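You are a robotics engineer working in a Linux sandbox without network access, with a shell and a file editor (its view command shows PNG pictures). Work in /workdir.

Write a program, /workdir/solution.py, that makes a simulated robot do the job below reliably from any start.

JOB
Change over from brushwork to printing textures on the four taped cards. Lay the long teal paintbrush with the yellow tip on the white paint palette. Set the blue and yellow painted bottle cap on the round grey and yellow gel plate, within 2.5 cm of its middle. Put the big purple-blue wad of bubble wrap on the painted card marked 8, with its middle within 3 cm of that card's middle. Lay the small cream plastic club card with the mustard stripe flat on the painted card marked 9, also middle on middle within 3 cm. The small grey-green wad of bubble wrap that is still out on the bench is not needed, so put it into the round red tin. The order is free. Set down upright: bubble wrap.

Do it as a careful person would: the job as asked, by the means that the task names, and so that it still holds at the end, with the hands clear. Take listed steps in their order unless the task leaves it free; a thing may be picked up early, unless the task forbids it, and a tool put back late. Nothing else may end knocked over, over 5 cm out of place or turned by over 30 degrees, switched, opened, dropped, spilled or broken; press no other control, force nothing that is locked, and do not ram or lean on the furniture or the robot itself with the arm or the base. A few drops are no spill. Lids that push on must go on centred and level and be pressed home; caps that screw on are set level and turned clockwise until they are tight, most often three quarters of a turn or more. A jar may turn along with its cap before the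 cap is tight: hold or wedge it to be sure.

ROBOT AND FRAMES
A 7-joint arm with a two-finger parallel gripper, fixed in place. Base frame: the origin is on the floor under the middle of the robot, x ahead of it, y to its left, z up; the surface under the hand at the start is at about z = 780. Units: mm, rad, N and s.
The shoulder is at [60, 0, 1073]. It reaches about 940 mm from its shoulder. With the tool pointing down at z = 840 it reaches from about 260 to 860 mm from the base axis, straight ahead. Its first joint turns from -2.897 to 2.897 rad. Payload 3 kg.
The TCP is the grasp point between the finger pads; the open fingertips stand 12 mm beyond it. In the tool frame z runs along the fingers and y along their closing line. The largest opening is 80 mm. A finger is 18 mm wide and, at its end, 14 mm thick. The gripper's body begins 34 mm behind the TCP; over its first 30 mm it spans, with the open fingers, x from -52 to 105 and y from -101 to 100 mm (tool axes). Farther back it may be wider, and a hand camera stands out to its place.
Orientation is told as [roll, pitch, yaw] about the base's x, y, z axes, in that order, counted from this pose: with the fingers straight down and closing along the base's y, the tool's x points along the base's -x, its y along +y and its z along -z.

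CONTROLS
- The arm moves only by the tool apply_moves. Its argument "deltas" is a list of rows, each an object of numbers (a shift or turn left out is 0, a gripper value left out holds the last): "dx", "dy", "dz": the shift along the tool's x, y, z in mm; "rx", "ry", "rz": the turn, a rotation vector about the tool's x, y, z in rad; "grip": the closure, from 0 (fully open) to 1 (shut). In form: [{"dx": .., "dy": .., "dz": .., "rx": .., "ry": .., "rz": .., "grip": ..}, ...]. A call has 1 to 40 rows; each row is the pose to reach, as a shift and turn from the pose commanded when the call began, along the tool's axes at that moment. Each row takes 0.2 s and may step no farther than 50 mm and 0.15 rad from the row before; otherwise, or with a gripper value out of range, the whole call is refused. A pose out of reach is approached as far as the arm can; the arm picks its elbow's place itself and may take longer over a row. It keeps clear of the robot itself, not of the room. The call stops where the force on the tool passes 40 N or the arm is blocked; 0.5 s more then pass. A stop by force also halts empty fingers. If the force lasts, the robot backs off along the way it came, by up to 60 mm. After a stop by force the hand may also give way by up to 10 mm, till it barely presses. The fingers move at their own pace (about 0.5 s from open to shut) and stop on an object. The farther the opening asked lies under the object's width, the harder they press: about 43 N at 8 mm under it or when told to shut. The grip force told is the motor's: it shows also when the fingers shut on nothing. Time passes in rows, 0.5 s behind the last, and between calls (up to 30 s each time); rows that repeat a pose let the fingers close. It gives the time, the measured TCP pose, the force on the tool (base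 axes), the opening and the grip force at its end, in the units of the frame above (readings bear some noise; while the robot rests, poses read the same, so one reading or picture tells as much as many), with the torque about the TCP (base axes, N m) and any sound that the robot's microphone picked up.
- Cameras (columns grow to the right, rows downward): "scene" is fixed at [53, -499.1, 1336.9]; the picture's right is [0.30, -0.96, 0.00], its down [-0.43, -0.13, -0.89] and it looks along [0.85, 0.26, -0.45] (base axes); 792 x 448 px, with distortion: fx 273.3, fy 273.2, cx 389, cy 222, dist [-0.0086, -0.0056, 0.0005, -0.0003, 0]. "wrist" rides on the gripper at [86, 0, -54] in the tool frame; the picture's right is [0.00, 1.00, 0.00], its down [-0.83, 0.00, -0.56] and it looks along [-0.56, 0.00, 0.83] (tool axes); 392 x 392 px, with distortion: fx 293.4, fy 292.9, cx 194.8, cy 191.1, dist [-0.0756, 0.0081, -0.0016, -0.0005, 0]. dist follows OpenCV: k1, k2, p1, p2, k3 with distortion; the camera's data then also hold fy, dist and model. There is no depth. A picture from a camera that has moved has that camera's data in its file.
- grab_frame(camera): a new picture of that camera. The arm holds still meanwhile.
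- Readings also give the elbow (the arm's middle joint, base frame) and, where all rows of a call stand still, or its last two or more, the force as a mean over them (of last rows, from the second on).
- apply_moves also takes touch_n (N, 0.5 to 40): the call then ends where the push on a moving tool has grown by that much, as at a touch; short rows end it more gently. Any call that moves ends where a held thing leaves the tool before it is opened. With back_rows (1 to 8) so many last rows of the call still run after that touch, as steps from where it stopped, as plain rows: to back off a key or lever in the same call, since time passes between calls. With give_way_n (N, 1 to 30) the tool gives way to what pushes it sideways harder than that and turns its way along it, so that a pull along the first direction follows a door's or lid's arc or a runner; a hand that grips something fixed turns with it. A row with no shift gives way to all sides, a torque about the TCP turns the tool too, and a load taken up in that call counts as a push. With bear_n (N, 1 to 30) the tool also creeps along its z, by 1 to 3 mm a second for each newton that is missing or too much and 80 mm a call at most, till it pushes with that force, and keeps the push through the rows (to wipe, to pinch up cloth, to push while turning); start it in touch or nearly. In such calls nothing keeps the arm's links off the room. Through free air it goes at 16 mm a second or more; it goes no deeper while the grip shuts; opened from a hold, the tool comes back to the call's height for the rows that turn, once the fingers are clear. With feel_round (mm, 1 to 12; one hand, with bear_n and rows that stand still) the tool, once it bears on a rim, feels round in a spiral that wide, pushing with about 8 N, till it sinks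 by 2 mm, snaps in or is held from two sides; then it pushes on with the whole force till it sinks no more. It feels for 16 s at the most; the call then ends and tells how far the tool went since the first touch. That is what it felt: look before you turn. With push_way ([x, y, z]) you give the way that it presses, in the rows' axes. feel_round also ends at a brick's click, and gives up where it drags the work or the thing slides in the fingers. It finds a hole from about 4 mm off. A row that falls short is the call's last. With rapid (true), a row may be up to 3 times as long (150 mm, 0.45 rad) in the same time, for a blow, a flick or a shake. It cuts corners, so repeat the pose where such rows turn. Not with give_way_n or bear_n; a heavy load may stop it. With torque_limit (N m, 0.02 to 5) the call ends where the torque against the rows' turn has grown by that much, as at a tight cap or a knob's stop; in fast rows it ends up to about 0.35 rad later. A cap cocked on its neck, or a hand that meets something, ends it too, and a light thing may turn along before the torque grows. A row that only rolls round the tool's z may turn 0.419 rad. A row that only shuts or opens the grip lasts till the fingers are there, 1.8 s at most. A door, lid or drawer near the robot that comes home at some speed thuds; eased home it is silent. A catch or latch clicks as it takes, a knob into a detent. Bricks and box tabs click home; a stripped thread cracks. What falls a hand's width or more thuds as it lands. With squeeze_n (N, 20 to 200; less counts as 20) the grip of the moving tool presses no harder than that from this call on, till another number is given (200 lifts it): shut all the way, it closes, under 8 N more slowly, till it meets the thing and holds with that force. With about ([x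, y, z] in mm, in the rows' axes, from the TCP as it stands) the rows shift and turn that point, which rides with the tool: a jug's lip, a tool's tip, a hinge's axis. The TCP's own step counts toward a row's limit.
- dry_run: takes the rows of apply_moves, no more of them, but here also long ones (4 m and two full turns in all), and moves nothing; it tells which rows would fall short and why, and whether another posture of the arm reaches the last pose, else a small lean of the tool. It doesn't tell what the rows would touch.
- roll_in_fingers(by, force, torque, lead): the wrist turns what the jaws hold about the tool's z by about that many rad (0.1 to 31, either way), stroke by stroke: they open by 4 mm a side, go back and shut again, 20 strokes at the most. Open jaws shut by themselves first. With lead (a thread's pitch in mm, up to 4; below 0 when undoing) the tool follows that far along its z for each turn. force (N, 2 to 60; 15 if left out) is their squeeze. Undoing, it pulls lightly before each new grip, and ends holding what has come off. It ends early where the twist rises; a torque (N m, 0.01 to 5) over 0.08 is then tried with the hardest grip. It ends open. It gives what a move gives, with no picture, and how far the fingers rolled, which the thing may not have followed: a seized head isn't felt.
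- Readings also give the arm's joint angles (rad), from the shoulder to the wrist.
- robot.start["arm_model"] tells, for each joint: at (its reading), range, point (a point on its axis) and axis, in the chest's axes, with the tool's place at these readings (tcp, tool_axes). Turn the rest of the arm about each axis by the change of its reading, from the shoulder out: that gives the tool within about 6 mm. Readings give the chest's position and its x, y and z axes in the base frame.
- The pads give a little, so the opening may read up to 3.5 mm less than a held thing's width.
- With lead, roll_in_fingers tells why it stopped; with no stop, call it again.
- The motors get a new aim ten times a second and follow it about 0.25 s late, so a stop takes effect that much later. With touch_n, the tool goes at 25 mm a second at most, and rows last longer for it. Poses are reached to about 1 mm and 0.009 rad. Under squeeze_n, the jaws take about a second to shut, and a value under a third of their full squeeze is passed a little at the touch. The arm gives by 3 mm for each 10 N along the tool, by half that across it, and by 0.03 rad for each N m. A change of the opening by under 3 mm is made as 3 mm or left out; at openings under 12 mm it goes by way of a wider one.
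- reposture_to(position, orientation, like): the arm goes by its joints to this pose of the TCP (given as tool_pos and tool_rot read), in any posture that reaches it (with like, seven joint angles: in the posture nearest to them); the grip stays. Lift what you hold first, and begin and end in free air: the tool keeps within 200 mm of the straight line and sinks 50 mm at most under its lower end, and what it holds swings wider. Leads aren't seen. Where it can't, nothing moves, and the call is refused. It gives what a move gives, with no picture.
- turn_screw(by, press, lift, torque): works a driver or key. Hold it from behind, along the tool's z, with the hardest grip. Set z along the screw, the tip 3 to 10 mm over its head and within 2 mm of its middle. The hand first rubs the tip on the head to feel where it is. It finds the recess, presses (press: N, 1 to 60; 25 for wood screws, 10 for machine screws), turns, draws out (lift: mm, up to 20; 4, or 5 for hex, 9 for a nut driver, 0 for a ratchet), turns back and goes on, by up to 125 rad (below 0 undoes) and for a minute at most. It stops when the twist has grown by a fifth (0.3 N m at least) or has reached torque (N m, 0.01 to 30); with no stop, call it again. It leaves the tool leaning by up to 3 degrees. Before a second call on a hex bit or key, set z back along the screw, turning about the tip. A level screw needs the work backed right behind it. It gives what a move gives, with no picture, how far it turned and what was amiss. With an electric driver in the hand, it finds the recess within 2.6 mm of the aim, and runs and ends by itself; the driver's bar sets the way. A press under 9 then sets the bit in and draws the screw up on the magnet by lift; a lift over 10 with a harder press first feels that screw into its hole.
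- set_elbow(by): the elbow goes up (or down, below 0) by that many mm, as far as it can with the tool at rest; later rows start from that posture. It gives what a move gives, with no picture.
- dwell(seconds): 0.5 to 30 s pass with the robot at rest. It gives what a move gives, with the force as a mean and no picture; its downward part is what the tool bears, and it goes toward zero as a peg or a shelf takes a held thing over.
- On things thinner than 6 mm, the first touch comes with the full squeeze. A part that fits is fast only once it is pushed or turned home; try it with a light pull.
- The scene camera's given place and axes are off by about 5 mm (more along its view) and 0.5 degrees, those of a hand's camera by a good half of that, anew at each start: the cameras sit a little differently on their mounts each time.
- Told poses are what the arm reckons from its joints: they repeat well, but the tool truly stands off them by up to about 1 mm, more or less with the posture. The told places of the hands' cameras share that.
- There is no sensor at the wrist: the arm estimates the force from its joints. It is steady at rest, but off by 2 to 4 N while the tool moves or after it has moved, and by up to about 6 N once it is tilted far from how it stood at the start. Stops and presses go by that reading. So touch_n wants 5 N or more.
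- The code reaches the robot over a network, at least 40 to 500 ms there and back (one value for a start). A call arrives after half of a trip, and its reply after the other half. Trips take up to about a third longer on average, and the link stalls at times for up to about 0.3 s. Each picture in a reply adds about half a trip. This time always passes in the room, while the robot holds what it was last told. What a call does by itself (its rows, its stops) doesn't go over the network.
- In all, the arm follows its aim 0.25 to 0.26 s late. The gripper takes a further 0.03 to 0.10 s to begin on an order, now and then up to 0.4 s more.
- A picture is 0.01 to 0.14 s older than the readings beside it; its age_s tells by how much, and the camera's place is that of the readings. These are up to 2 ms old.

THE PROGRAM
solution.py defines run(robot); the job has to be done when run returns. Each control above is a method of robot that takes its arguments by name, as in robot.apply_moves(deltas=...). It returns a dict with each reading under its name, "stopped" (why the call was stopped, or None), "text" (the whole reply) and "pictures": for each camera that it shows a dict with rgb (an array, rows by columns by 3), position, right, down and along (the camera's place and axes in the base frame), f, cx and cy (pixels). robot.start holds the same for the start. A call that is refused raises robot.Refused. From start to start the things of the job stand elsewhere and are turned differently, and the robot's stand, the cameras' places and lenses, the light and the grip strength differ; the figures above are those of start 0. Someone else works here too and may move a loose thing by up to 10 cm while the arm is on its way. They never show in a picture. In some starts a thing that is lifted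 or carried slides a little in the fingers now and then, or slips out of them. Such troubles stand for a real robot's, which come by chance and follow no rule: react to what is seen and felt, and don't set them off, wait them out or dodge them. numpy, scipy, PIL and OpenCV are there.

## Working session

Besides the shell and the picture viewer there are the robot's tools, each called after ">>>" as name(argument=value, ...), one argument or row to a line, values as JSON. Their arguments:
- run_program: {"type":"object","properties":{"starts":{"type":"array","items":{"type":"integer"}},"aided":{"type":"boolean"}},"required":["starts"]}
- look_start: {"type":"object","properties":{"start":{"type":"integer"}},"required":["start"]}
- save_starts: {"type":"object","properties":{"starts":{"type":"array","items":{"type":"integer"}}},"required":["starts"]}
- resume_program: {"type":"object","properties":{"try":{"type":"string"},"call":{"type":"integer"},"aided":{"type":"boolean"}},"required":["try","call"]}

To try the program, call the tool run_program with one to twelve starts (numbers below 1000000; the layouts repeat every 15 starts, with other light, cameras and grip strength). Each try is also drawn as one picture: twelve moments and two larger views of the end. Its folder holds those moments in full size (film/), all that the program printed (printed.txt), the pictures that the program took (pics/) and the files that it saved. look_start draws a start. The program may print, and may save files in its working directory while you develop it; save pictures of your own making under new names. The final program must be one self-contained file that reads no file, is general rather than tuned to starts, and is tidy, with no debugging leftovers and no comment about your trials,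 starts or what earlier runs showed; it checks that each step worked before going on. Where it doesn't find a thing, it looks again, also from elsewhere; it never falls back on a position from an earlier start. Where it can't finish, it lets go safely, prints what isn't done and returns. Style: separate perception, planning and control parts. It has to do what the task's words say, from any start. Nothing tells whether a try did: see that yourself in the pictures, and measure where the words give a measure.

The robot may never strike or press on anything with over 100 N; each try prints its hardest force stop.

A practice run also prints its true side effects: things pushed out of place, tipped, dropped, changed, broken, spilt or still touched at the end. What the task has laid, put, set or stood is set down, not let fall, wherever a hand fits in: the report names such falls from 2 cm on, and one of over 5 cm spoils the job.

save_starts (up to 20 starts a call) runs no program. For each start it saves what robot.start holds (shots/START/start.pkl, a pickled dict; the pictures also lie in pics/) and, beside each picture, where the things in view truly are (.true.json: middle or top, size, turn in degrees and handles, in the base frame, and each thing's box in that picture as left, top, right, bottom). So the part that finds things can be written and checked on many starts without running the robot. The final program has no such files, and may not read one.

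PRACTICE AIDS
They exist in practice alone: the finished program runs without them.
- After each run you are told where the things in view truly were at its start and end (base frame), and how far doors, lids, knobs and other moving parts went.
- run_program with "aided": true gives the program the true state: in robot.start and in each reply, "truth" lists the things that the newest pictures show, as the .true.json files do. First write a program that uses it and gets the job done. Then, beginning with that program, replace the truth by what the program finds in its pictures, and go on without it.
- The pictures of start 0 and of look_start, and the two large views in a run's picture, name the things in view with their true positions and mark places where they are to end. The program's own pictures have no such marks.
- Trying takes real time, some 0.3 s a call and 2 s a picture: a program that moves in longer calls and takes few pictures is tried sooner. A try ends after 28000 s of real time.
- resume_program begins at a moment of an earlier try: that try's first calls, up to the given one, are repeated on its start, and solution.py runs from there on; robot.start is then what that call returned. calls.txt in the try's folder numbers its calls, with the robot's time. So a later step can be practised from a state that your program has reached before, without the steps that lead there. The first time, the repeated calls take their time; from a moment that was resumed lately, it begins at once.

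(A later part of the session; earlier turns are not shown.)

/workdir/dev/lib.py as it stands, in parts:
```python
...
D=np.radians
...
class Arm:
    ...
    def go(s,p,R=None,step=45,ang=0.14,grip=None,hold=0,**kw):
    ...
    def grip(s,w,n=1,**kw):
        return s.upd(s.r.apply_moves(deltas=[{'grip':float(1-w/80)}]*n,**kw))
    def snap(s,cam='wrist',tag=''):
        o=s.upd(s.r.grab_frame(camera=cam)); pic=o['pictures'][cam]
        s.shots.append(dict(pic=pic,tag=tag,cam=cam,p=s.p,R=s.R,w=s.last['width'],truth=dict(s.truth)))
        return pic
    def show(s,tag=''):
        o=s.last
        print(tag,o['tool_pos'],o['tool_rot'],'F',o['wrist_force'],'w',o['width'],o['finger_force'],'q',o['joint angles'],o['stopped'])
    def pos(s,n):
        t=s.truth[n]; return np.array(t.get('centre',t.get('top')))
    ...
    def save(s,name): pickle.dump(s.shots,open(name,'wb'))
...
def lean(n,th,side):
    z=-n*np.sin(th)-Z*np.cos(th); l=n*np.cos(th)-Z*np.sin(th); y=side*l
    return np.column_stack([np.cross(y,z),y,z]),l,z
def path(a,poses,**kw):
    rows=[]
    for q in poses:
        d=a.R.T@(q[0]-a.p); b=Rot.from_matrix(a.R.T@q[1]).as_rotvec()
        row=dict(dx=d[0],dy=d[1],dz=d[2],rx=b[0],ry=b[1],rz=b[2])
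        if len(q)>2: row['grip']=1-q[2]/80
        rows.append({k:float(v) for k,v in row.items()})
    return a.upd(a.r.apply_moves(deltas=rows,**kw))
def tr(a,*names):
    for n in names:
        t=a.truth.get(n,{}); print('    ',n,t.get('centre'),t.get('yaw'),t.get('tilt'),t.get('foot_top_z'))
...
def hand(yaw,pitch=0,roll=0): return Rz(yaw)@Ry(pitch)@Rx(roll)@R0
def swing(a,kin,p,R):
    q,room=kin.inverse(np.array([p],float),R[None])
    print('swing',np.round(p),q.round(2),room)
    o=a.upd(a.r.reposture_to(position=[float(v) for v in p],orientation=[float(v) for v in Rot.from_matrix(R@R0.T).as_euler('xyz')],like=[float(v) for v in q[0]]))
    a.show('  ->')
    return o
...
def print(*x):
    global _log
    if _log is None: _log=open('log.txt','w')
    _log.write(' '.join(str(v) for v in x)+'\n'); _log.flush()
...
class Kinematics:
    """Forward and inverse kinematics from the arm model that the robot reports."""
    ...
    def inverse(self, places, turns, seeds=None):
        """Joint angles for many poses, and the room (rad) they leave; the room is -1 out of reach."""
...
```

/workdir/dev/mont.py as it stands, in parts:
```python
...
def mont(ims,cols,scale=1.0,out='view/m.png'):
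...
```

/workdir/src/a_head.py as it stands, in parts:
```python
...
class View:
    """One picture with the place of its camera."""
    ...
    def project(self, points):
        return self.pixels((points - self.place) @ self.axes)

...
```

View /workdir/view/m.png

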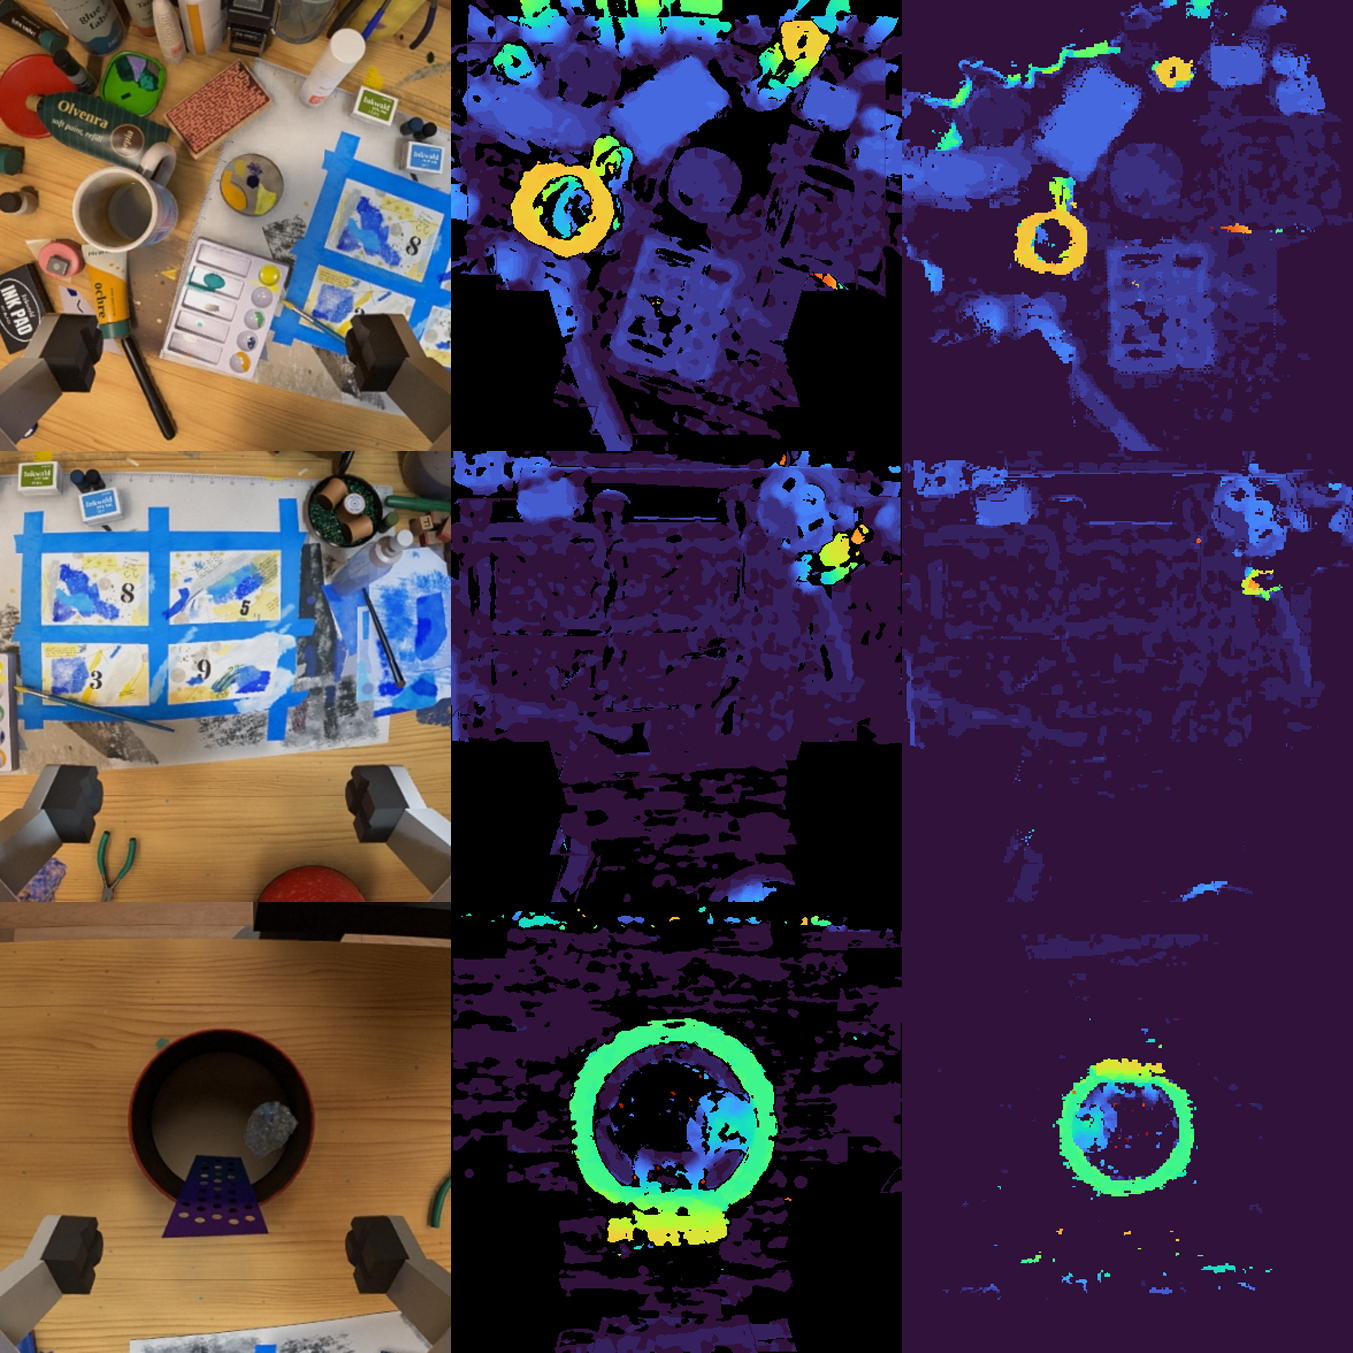

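```bash
cd /workdir
cat > dev/t5.py <<'E'
import sys,pickle
exec(open('src/a_head.py').read())
sys.path.insert(0,'dev'); from mont import mont
S=[s for s in pickle.load(open('runs/002_start0/e1.pkl','rb')) if s['cam']=='scene']
B=[((-22,22),(-101,100),(-60,-34)),((-32,32),(-103,100),(-112,-60)),((-52,-25),(-20,20),(-85,-42)),((68,105),(-16,16),(-72,-34)),((25,80),(-8,8),(-100,-55)),((-9,9),(40,54),(-6,12)),((-9,9),(-54,-40),(-6,12)),((-10,10),(42,66),(-34,-6)),((-10,10),(-66,-42),(-34,-6))]
ims=[]
for s in S:
    v=View(s['pic']); k=4; im=cv2.resize(s['pic']['rgb'][...,::-1],None,fx=k,fy=k,interpolation=cv2.INTER_CUBIC); raw=im.copy()
    for b in B:
        C=np.array(list(itertools.product(*b)),float); px=(v.project(C@s['R'].T+s['p'])+0.5)*k
        for i in range(8):
            for j in (1,2,4):
                if not i&j: cv2.line(im,tuple(px[i].astype(int)),tuple(px[i|j].astype(int)),(0,255,0),1)
    ims+=[im[150*k:320*k,180*k:400*k]]
mont(ims,2,1.0)
E
python3 dev/t5.py
```

```text
(no output)
```

View /workdir/view/m.png

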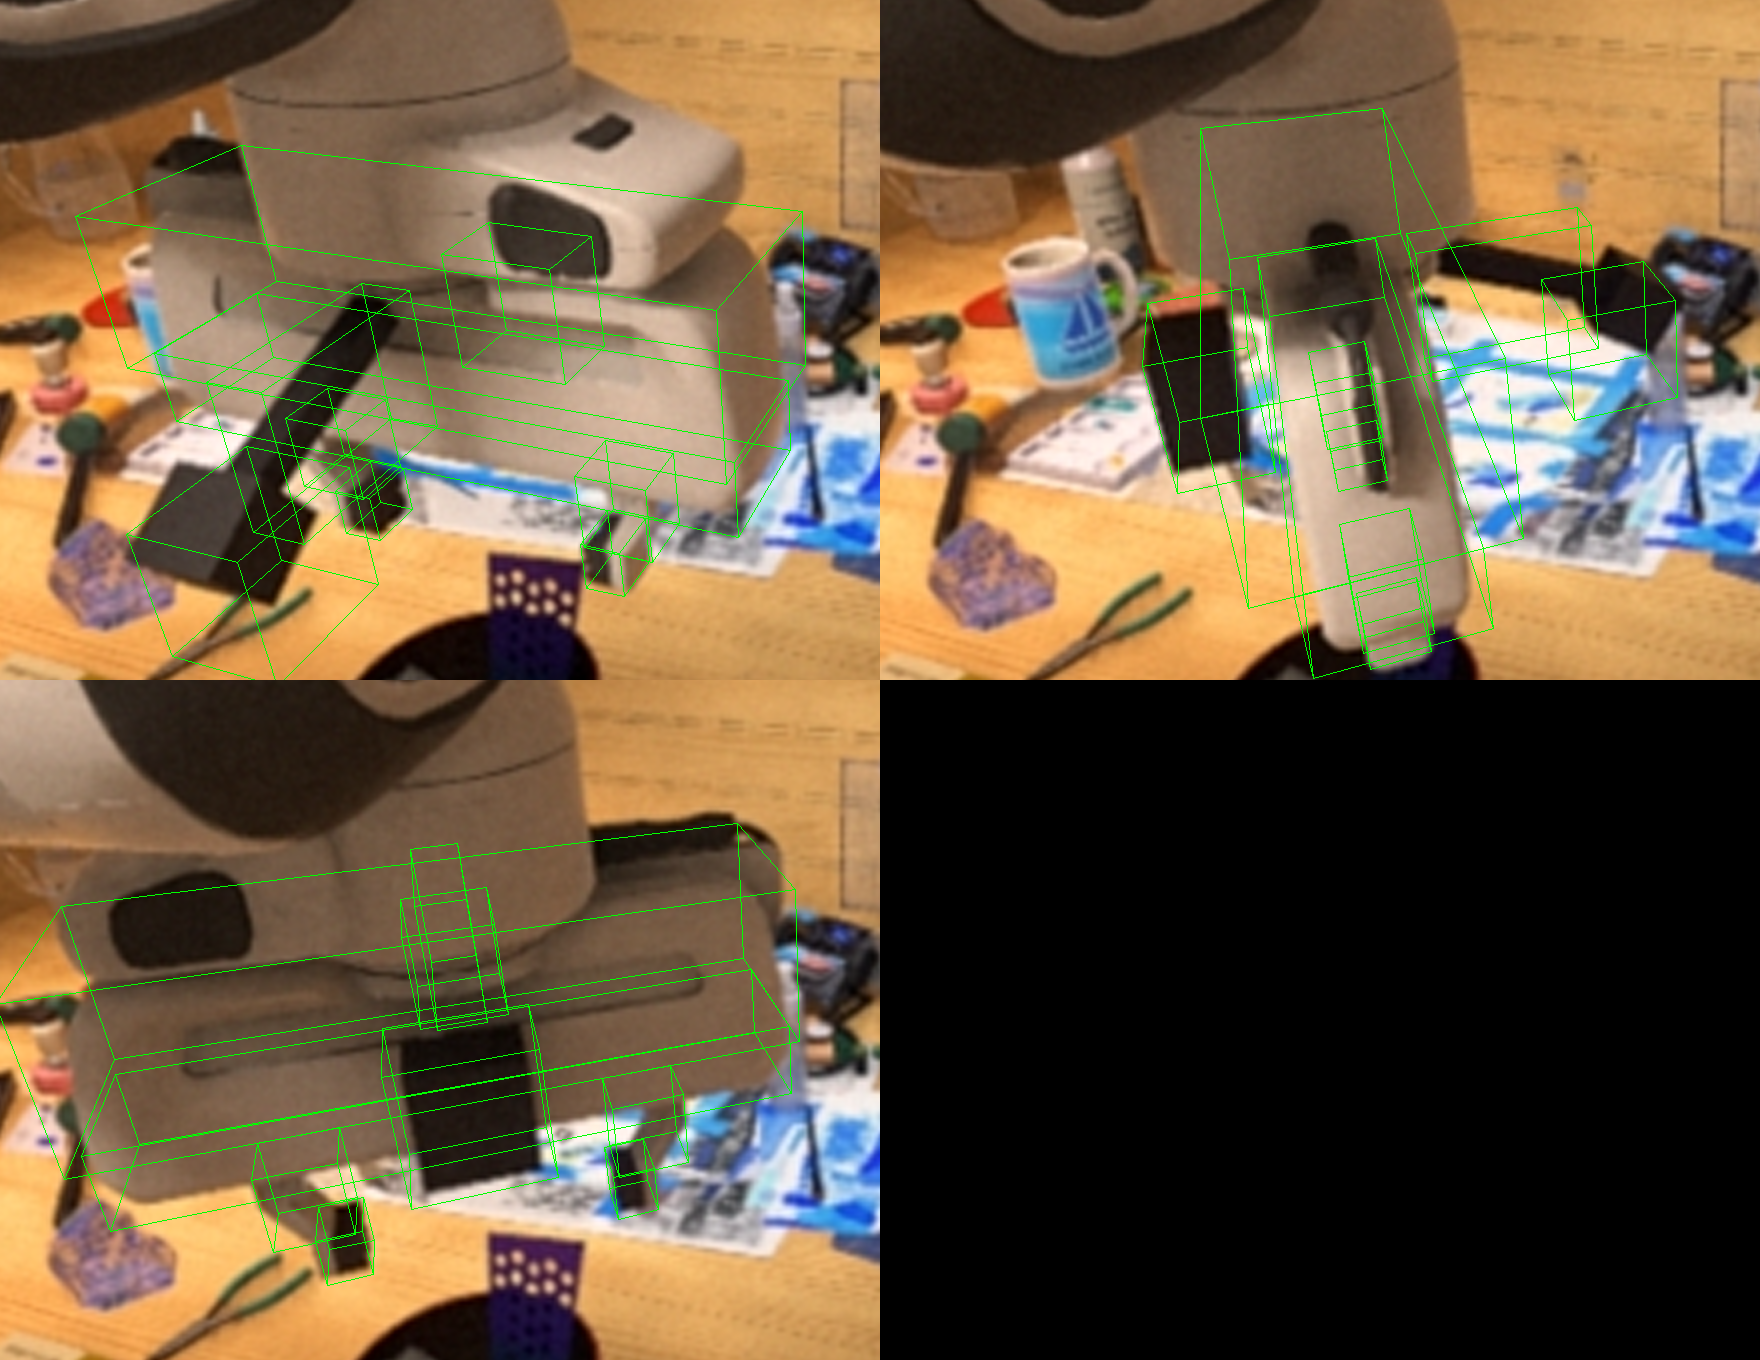

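```bash
cd /workdir
cat > dev/t6.py <<'E'
from lib import *
import builtins,itertools; print=builtins.print
st=pickle.load(open('../shots/0/start.pkl','rb')); k=Kinematics(st)
B=[((-19,19),(-101,101),(-55,-34)),((-28,28),(-102,102),(-112,-55)),((-52,-28),(-18,18),(-85,-44)),((72,113),(-16,16),(-85,-45)),((25,75),(-8,8),(-100,-68)),((0,70),(-70,0),(-140,-104)),((-45,45),(-45,45),(-200,-104))]
pts=np.vstack([np.array(list(itertools.product(*[np.linspace(a,b,int((b-a)/9)+2) for a,b in bx]))) for bx in B])
def clear(P):
    def cyl(c,r,h): return np.hypot(np.maximum(np.linalg.norm(P[...,:2]-c,axis=-1)-r,0),np.maximum(P[...,2]-h,0))
    def box(lo,hi): return np.linalg.norm(np.maximum(np.maximum(np.array(lo)-P,P-np.array(hi)),0),axis=-1)
    d=np.stack([cyl([753,373],37,906),box([788,353,0],[828,368,888]),cyl([950,233],14,900),cyl([885,330],45,808),box([603,190,0],[747,304,794]),np.maximum(P[...,2]-782,0)])
    return d.min(-1)
for name,sh in dict(s3=[50,50],s9=[50,-50],s4=[0,100],s0=[0,0],s7=[-50,150]).items():
  for maxoff,rolls in ((0,[0]),(12,[0]),(16,[0]),(12,[-8,0,8])):
    C=[(y,p,r,o) for y in range(-180,180,8) for p in range(-28,37,4) for r in rolls for o in ([0] if not maxoff else range(200,320,30))]
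    Rs=np.array([hand(D(y),D(p),D(r)) for y,p,r,o in C]); ps=np.array([[824+maxoff*np.cos(D(o)),265+maxoff*np.sin(D(o)),803] for y,p,r,o in C])
    q,room=k.inverse(ps+[*sh,0],Rs); ok=np.nonzero(room>0.1)[0]
    d=np.array([clear(pts@Rs[i].T+ps[i]) for i in ok]); sc=np.minimum(d[:,:3].min(1),d[:,3:].min(1)*2); i=sc.argmax()
    print(name,maxoff,rolls,C[ok[i]],room[ok[i]].round(2),d[i].round())
E
cd dev; python3 t6.py
```

```text
s3 0 [0] (-180, 28, 0, 0) 0.2 [ 0.  0. 36. 37. 26. 35.]
s3 12 [0] (-132, 36, 0, 230) 0.1 [18. 47. 64. 69. 17. 26.]
s3 16 [0] (-108, 36, 0, 200) 0.19 [40. 32. 33. 60. 25. 26.]
s3 12 [-8, 0, 8] (68, -20, -8, 200) 0.12 [32. 51. 35. 57. 21. 22.]
s9 0 [0] (-116, 36, 0, 0) 0.36 [34. 30. 27. 56. 25. 26.]
s9 12 [0] (-116, 36, 0, 230) 0.39 [46. 37. 38. 66. 25. 26.]
s9 16 [0] (-116, 36, 0, 230) 0.4 [49. 39. 42. 69. 25. 26.]
s9 12 [-8, 0, 8] (-124, 36, -8, 230) 0.31 [41. 46. 41. 66. 26. 24.]
s4 0 [0] (60, -24, 0, 0) 0.38 [19. 53. 26. 51. 17. 16.]
s4 12 [0] (-124, 36, 0, 260) 0.11 [32. 44. 48. 68. 25. 26.]
s4 16 [0] (-124, 36, 0, 260) 0.11 [36. 48. 51. 71. 25. 26.]
s4 12 [-8, 0, 8] (68, -20, -8, 200) 0.54 [32. 51. 35. 57. 21. 22.]
s0 0 [0] (140, 4, 0, 0) 0.15 [32. 20. 27. 28. 42. 54.]
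s0 12 [0] (-116, 36, 0, 230) 0.45 [46. 37. 38. 66. 25. 26.]
s0 16 [0] (-116, 36, 0, 230) 0.46 [49. 39. 42. 69. 25. 26.]
s0 12 [-8, 0, 8] (116, -4, -8, 200) 0.57 [41. 43. 41. 37. 27. 39.]
s7 0 [0] (-116, 32, 0, 0) 0.1 [32. 25. 25. 54. 28. 31.]
s7 12 [0] (-116, 36, 0, 230) 0.13 [46. 37. 38. 66. 25. 26.]
s7 16 [0] (-116, 36, 0, 230) 0.14 [49. 39. 42. 69. 25. 26.]
s7 12 [-8, 0, 8] (116, -4, -8, 200) 0.41 [41. 43. 41. 37. 27. 39.]
```

```bash
cd /workdir; cat > dev/e6.py <<'E'
def run(robot):
    a=Arm(robot); kin=Kinematics(robot.start)
    c8=a.pos('number 8 card'); c9=a.pos('number 9 card'); tin=a.pos('red scrap tin')
    def over(p,R,z=1000):
        a.go([a.p[0],a.p[1],max(a.p[2],z)]); swing(a,kin,[p[0],p[1],z],R)
    card=a.pos('plastic club card'); N=('plastic club card','washi tape roll')
    n=np.array([0,1.,0]); th=D(28); w=22
    R,l,z=lean(n,th,1); print(R)
    E=np.array([card[0],card[1],796])+43*n
    P=E+9*z-12*z-w/2*l
    over(P+8*n,R); a.go(P+8*n+[0,0,15],R,grip=1-w/80); a.show()
    a.go(P+8*n-[0,0,8],R,step=1,touch_n=5); a.show('touch'); a.snap(); tr(a,*N); print(P)
    P[2]=a.p[2]+1.5
    a.go(P+8*n,R); a.show(); a.go(P-1*n,R,step=3); a.show(); a.snap(); tr(a,*N)
    a.grip(0,2,squeeze_n=20); a.show('shut'); a.snap(); tr(a,*N)
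    P=a.p
    for hs in ((3,6,10,14),(18,22,26,30),(34,38,42,46),(50,54,58,61)):
        path(a,[(P+[0,0,h]-n*(86-np.sqrt(86**2-(h+16)**2)-1.5)+l*7*min(h/30,1),R) for h in hs]); a.show(); a.snap(); tr(a,*N)
    a.go(a.p-[0,0,3]); a.show(); a.snap(); tr(a,*N)
    a.grip(12); a.show('open'); a.snap(); tr(a,*N)
    a.go(a.p+10*z,step=3); a.show('adv'); a.snap(); tr(a,*N)
    a.grip(0); a.show('shut'); a.snap(); tr(a,*N)
    a.go(a.p+[0,0,60],step=15); a.show(); a.snap(); tr(a,*N)
    depth=43+12-(a.pos(N[0])-a.p)@z; print('depth',depth)
    n=np.array([0,1.,0]); F=c9-43*n
    def pose(al,th,w,d):
        R,l,z=lean(n,th,1); E=F+86*(n*np.cos(al)+Z*np.sin(al)); return E+(d-12)*z-w/2*l,R
    P,R=pose(D(50),D(40),0,depth)
    over(P,R); a.go(P+[0,0,10],R); a.snap(); tr(a,*N); a.go(P-[0,0,1],R,step=2); a.show(); a.snap(); tr(a,N[0])
    a.grip(24); a.show('open'); a.snap(); tr(a,N[0])
    for als in ((42,38,34),(30,26,22),(19,16,13)):
        path(a,[pose(D(al),D(30+(al-13)/3),24,np.interp(al,[13,42],[10,depth])) for al in als]); a.show(); a.snap(); tr(a,N[0])
    a.go(a.p+20*n,step=4); a.show(); a.snap(); tr(a,N[0])
    a.go(a.p+[0,0,60],step=15); a.snap(); tr(a,N[0])
    for N,zg,ws,pit,goal in (('blue bubble wrap wad',840,range(72,43,-4),-16,c8),('green bubble wrap wad',836,range(44,19,-4),0,tin+[-22,8,-35])):
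        p=a.pos(N); R=hand(0,D(pit)); over(p,R); a.grip(80); a.go([p[0],p[1],900],R); a.go([p[0],p[1],zg],R,step=8,touch_n=6); a.show('down')
        for w in ws: a.grip(w,2); a.show('grip')
        a.snap(); tr(a,N); a.go(a.p+[0,0,80],step=15); a.show(); a.snap(); tr(a,N)
        R=hand(0,D(pit)); over(goal,R); a.go([goal[0],goal[1],920],R); a.snap(); tr(a,N)
        if pit:
            a.go([goal[0],goal[1],zg+goal[2]-780-8],R,step=3,touch_n=5); a.show('touch'); a.snap(); tr(a,N); a.grip(80); a.go(a.p+[0,0,80],step=15); a.snap(); tr(a,N)
        else:
            over(p,R); a.go([p[0],p[1],zg-1],R,step=10); a.grip(60); a.go(a.p+[0,0,80],step=15); a.snap(); tr(a,N)
    a.save('shots.pkl')
E
cat dev/lib.py dev/e6.py > solution.py
```

```text
(no output)
```

>>> run_program(
  starts=[12],
  aided=true,
)

```text
start 12: the program ran to its end; ended at 115 s after 96 calls; force stops 0; side effects: none; picture: runs/009_start12/film.png
truly, at the start (base frame, mm): round paintbrush middle [682.0, 92.0, 787.0], turned 75.0 degrees; paint palette middle [675.0, 247.0, 788.0], turned -89.0 degrees; large painted bottle cap middle [327.0, 222.0, 784.0], turned 148.0 degrees; round gel plate middle [824.0, 265.0, 784.0], turned -90.0 degrees; blue bubble wrap wad middle [524.0, 143.0, 823.0], turned 158.0 degrees; number 8 card top [825.0, 93.0, 782.0], turned -90.0 degrees; green bubble wrap wad middle [303.0, 430.0, 817.0], turned 130.0 degrees; red scrap tin middle [425.0, -84.0, 819.0], turned -118.0 degrees; plastic club card middle [380.0, 137.0, 797.0], turned -90.0 degrees; number 9 card top [728.0, -62.0, 782.0], turned -90.0 degrees; teal pliers middle [471.0, 67.0, 784.0], turned -105.0 degrees; pliers handle middle [487.0, 82.0, 784.0], turned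 to 4.4 degrees (shut 0.0, open 40.0); purple stencil middle [413.0, -137.0, 845.0], turned -101.0 degrees; grey bubble wrap wad middle [464.0, -100.0, 821.0], turned -112.0 degrees; black marker middle [553.0, 302.0, 788.0], turned -137.0 degrees; bottom tape strip middle [688.0, 13.0, 783.0], turned -90.0 degrees
truly, at the end (base frame, mm): round paintbrush middle [682.0, 92.0, 786.0], turned 75.0 degrees; paint palette middle [675.0, 247.0, 788.0], turned -89.0 degrees; large painted bottle cap middle [327.0, 222.0, 784.0], turned 148.0 degrees; round gel plate middle [824.0, 265.0, 784.0], turned -90.0 degrees; blue bubble wrap wad middle [825.0, 90.0, 825.0], turned 159.0 degrees; number 8 card top [825.0, 93.0, 782.0], turned -90.0 degrees; green bubble wrap wad middle [301.0, 429.0, 817.0], turned 103.0 degrees; red scrap tin middle [425.0, -84.0, 819.0], turned -118.0 degrees; plastic club card middle [728.0, -73.0, 783.0], turned -91.0 degrees; number 9 card top [728.0, -62.0, 782.0], turned -90.0 degrees; black marker middle [553.0, 302.0, 788.0], turned -137.0 degrees; washi tape roll middle [379.0, 151.0, 788.0], turned -90.0 degrees; black ink pad lid middle [593.0, 476.0, 794.0], turned -138.0 degrees; black ink pad middle [593.0, 476.0, 787.0], turned -138.0 degrees; white paper scrap middle [604.0, 404.0, 780.0], its own corners [[570.0, 409.0, 780.0], [578.0, 344.0, 780.0], [633.0, 420.0, 780.0], [633.0, 447.0, 780.0]], 100% lying open; ochre paint tube cap middle [613.0, 360.0, 799.0], turned 118.0 degrees
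truly, parts that move: pliers handle turns from 0 (shut) to 40 (open) degrees: 4.4 at the start, 4.4 to 4.4 on the way, 4.4 at the end; water mister pump slides from 0 (shut) to 6 (open) mm: -0 at the start, -0 to -0 on the way, -0 at the end; punch button slides from 0 (shut) to 4 (open) mm: -0 at the start, -0 to -0 on the way, -0 at the end
```

```bash
cd /workdir; grep -v -e '^swing' -e '^  ->' runs/009_start12/log.txt | sed 's/ q \[[^]]*\]//; s/plastic club //; s/bubble wrap //; s/ tape roll//; s/\.0\([],]\)/\1/g; s/ None$//' | cut -c1-120
```

```text
[[-1.          0.         -0.        ]
 [ 0.          0.88294759 -0.46947156]
 [ 0.         -0.46947156 -0.88294759]]
 [380.6, 179.9, 819.1] [-0.494, 0, 0] F [0.9, -0.5, 0.1] w 21.8 0.0
touch [380.6, 180.1, 803] [-0.487, -0.007, 0] F [0.6, -0.2, 1.1] w 21.8 0.4 stopped in row 19: the force on the tool cha
     card [380, 137, 797] -90.0 0 [796, 797]
     washi [380, 150, 788] -90.0 0 [780, 796]
[380.         171.69599117 803.81302997]
 [379.7, 179.4, 804.1] [-0.484, 0.005, 0] F [0.2, -0.6, 0.1] w 21.8 0.0
 [380.2, 171, 805.2] [-0.49, 0, 0] F [0.5, -1, -0.6] w 21.8 0.0
     card [380, 135, 797] -90.0 0 [796, 797]
     washi [380, 150, 788] -90.0 0 [780, 796]
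shut [379.9, 171.3, 806.5] [-0.497, -0.007, 0.002] F [0.4, -1.6, 4.4] w 10.1 17.7
     card [380, 129, 797] -90.0 2 [794, 799]
     washi [380, 148, 789] -90.0 2 [780, 797]
 [380.9, 169.2, 818.1] [-0.489, 0.007, 0] F [0, -3, 2] w 5.5 17.0
     card [380, 128, 797] -90.0 19 [782, 812]
     washi [380, 147, 794] -90.0 17 [779, 808]
 [379.3, 166.2, 832.7] [-0.483, 0, 0] F [1.3, -3.1, 1.4] w 3.5 19.4
     card [379, 128, 803] -90.0 32 [780, 827]
     washi [379, 151, 788] -90.0 0 [780, 796]
 [379.9, 152.4, 849.6] [-0.489, 0, 0] F [0.7, -2, 1.9] w 1.6 20.4
     card [380, 121, 812] -90.0 47 [780, 844]
     washi [379, 151, 788] -90.0 0 [780, 796]
 [379.8, 131.4, 863.6] [-0.489, 0, 0] F [0.5, -0.4, -1.5] w 0.0 35.0
     card [379, 108, 820] -90.0 62 [782, 858]
     washi [379, 151, 788] -90.0 0 [780, 796]
 [379.7, 131.8, 861.3] [-0.49, 0, 0] F [0.2, -0.3, 0.3] w 0.0 35.5
     card [379, 108, 818] -90.0 61 [780, 856]
     washi [379, 151, 788] -90.0 0 [780, 796]
open [380.1, 130.9, 860.3] [-0.49, 0, 0] F [0.6, -1.1, -1.2] w 12.1 0.2
     card [379, 108, 816] -90.0 56 [780, 852]
     washi [379, 151, 788] -90.0 0 [780, 796]
adv [380.2, 126.2, 851.5] [-0.49, 0, 0] F [0.4, -1.2, -1.1] w 12.1 0.0
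     card [380, 104, 815] -90.0 53 [780, 849]
     washi [379, 151, 788] -90.0 0 [780, 796]
shut [379.6, 126.2, 852.1] [-0.498, 0, -0.002] F [-0.1, -2.4, 0.7] w 1.2 18.2
     card [380, 102, 816] -90.0 57 [780, 852]
     washi [379, 151, 788] -90.0 0 [780, 796]
 [379.4, 126.2, 912.4] [-0.487, -0.003, 0.002] F [1, -0.2, -2] w 0.4 34.4
     card [379, 106, 875] -90.0 62 [836, 913]
     washi [379, 151, 788] -90.0 0 [780, 796]
depth 12.494434458801152
     card [728, -77, 825] -90.0 50 [791, 858]
     washi [379, 151, 788] -90.0 0 [780, 796]
 [727.8, -49.2, 847.5] [-0.7, 0, -0.002] F [1, 0, 4.1] w 0.4 34.9
     card [728, -77, 815] -90.0 49 [782, 848]
open [727.7, -49.5, 847.6] [-0.7, 0, 0] F [0.7, -2, 0.1] w 23.4 0.2
     card [728, -74, 811] -90.0 42 [782, 840]
 [727.9, -44, 835.2] [-0.647, 0.003, 0.002] F [0.6, -1.6, -0.5] w 23.4 0.0
     card [728, -74, 805] -90.0 30 [782, 827]
 [727.9, -33.8, 822.1] [-0.574, -0.002, 0.002] F [-0.4, -1.6, -0.4] w 23.4 0.0
     card [728, -71, 795] -90.0 17 [782, 808]
 [728.2, -30.8, 808.8] [-0.522, 0, -0.003] F [-0.4, -0.5, 0] w 23.4 0.1
     card [728, -73, 783] -91.0 0 [782, 784]
 [728, -11.2, 809.3] [-0.522, 0, -0.003] F [-0.2, -1.1, -0.8] w 23.4 0.1
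     card [728, -73, 783] -91.0 0 [782, 784]
     card [728, -73, 783] -91.0 0 [782, 784]
down [524, 143.2, 839.6] [0.005, -0.277, -0.003] F [-0.7, 0.1, -0.3] w 80.0 0.2
grip [523.8, 143.1, 839.5] [0.001, -0.27, -0.002] F [-0.4, 0, -0.2] w 72.5 0.1
grip [523.8, 143.1, 839.4] [0.001, -0.27, -0.002] F [-0.4, -0.1, -0.4] w 68.2 0.0
grip [523.8, 143.1, 839.4] [0.001, -0.27, -0.002] F [-0.6, -0.2, -0.4] w 64.4 0.0
grip [523.8, 143.1, 839.4] [0.001, -0.27, -0.002] F [-0.4, -0.2, -0.1] w 60.5 0.0
grip [523.8, 143.2, 839.4] [0.001, -0.27, -0.002] F [-0.5, -0.1, -0.3] w 55.0 1.8 stopped in row 2: the held thing left 
grip [523.8, 143.1, 839.4] [0.001, -0.27, -0.002] F [-0.7, -0.1, -0.3] w 51.9 0.0 stopped in row 2: the held thing left 
grip [523.8, 143.1, 839.4] [0.001, -0.27, -0.002] F [-0.5, 0, -0.4] w 48.4 3.9
grip [523.8, 143.1, 839.3] [0.001, -0.27, -0.002] F [-0.4, -0.2, -0.1] w 45.2 7.0
     blue wad [524, 140, 824] 160.0 0 [781, 867]
 [523.4, 143.3, 918.7] [0.001, -0.27, -0.002] F [-0.1, -0.3, -0.9] w 45.2 7.0
     blue wad [524, 140, 904] 160.0 0 [860, 947]
     blue wad [826, 89, 904] 160.0 1 [861, 948]
touch [824.5, 93, 840.6] [0.002, -0.279, -0.005] F [-1, -1.3, 1] w 45.2 6.7 stopped in row 28: the force on the tool cha
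     blue wad [825, 90, 825] 159.0 0 [782, 868]
     blue wad [825, 90, 825] 159.0 0 [782, 868]
down [302.6, 430.1, 835.3] [0, 0, 0] F [-0.5, -1.1, 0] w 80.0 0.1
grip [302.7, 430.3, 835.5] [0, 0, 0] F [-0.6, -0.9, -0.3] w 44.1 0.0
grip [302.7, 430.2, 835.5] [0, 0, 0] F [-0.6, -0.8, -0.2] w 40.2 0.0
grip [302.7, 430.2, 835.5] [0, 0, 0] F [-0.5, -0.8, -0.3] w 35.9 0.1
grip [302.7, 430.3, 835.5] [0, 0, 0] F [-0.5, -0.9, -0.1] w 29.6 0.0
grip [302.7, 430.2, 835.5] [0, 0, 0] F [-0.6, -0.7, 0] w 26.5 2.3 stopped in row 2: the held thing left the tool; the co
grip [302.7, 430.3, 835.4] [0, 0, 0] F [-0.4, -0.9, 0] w 24.2 4.9 stopped in row 2: the held thing left the tool; the co
grip [302.6, 430.3, 835.4] [0, 0, 0] F [-0.4, -0.8, -0.4] w 21.4 9.7
     green wad [301, 429, 818] 103.0 0 [781, 855]
 [302.4, 429.6, 915.3] [0, 0, 0] F [-1, 1, -1] w 21.4 10.1
     green wad [300, 429, 897] 103.0 0 [860, 934]
     green wad [400, -76, 901] 103.0 0 [864, 938]
     green wad [301, 429, 817] 103.0 0 [780, 854]
```

```bash
cd /workdir
grep -h -o 'stopped in row.*' runs/00[89]*/log.txt | sed 's/row [0-9]*//' | sort | uniq -c; python3 - <<'E'
import pickle,sys,cv2
sys.path.insert(0,'dev'); from mont import mont
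S=pickle.load(open('runs/009_start12/shots.pkl','rb')); print(len(S))
ims=[]
for k in (0,1,3,10,11,12,13,19,21,22,24,28):
    i=S[k]['pic']['rgb'][...,::-1].copy(); cv2.putText(i,str(k),(2,14),0,0.5,(255,255,255)); ims.append(i)
mont(ims,4,0.85)
E
```

```text
      6 stopped in : the force on the tool changed by as much as was asked; the commanded pose now lies on the row's line, as far along as the tool got
      1 stopped in : the force on the tool passed its limit at 40 N (the readings are from after the stop); the commanded pose is now the measured one
      4 stopped in : the held thing left the tool; the commanded pose is now the measured one
29
```

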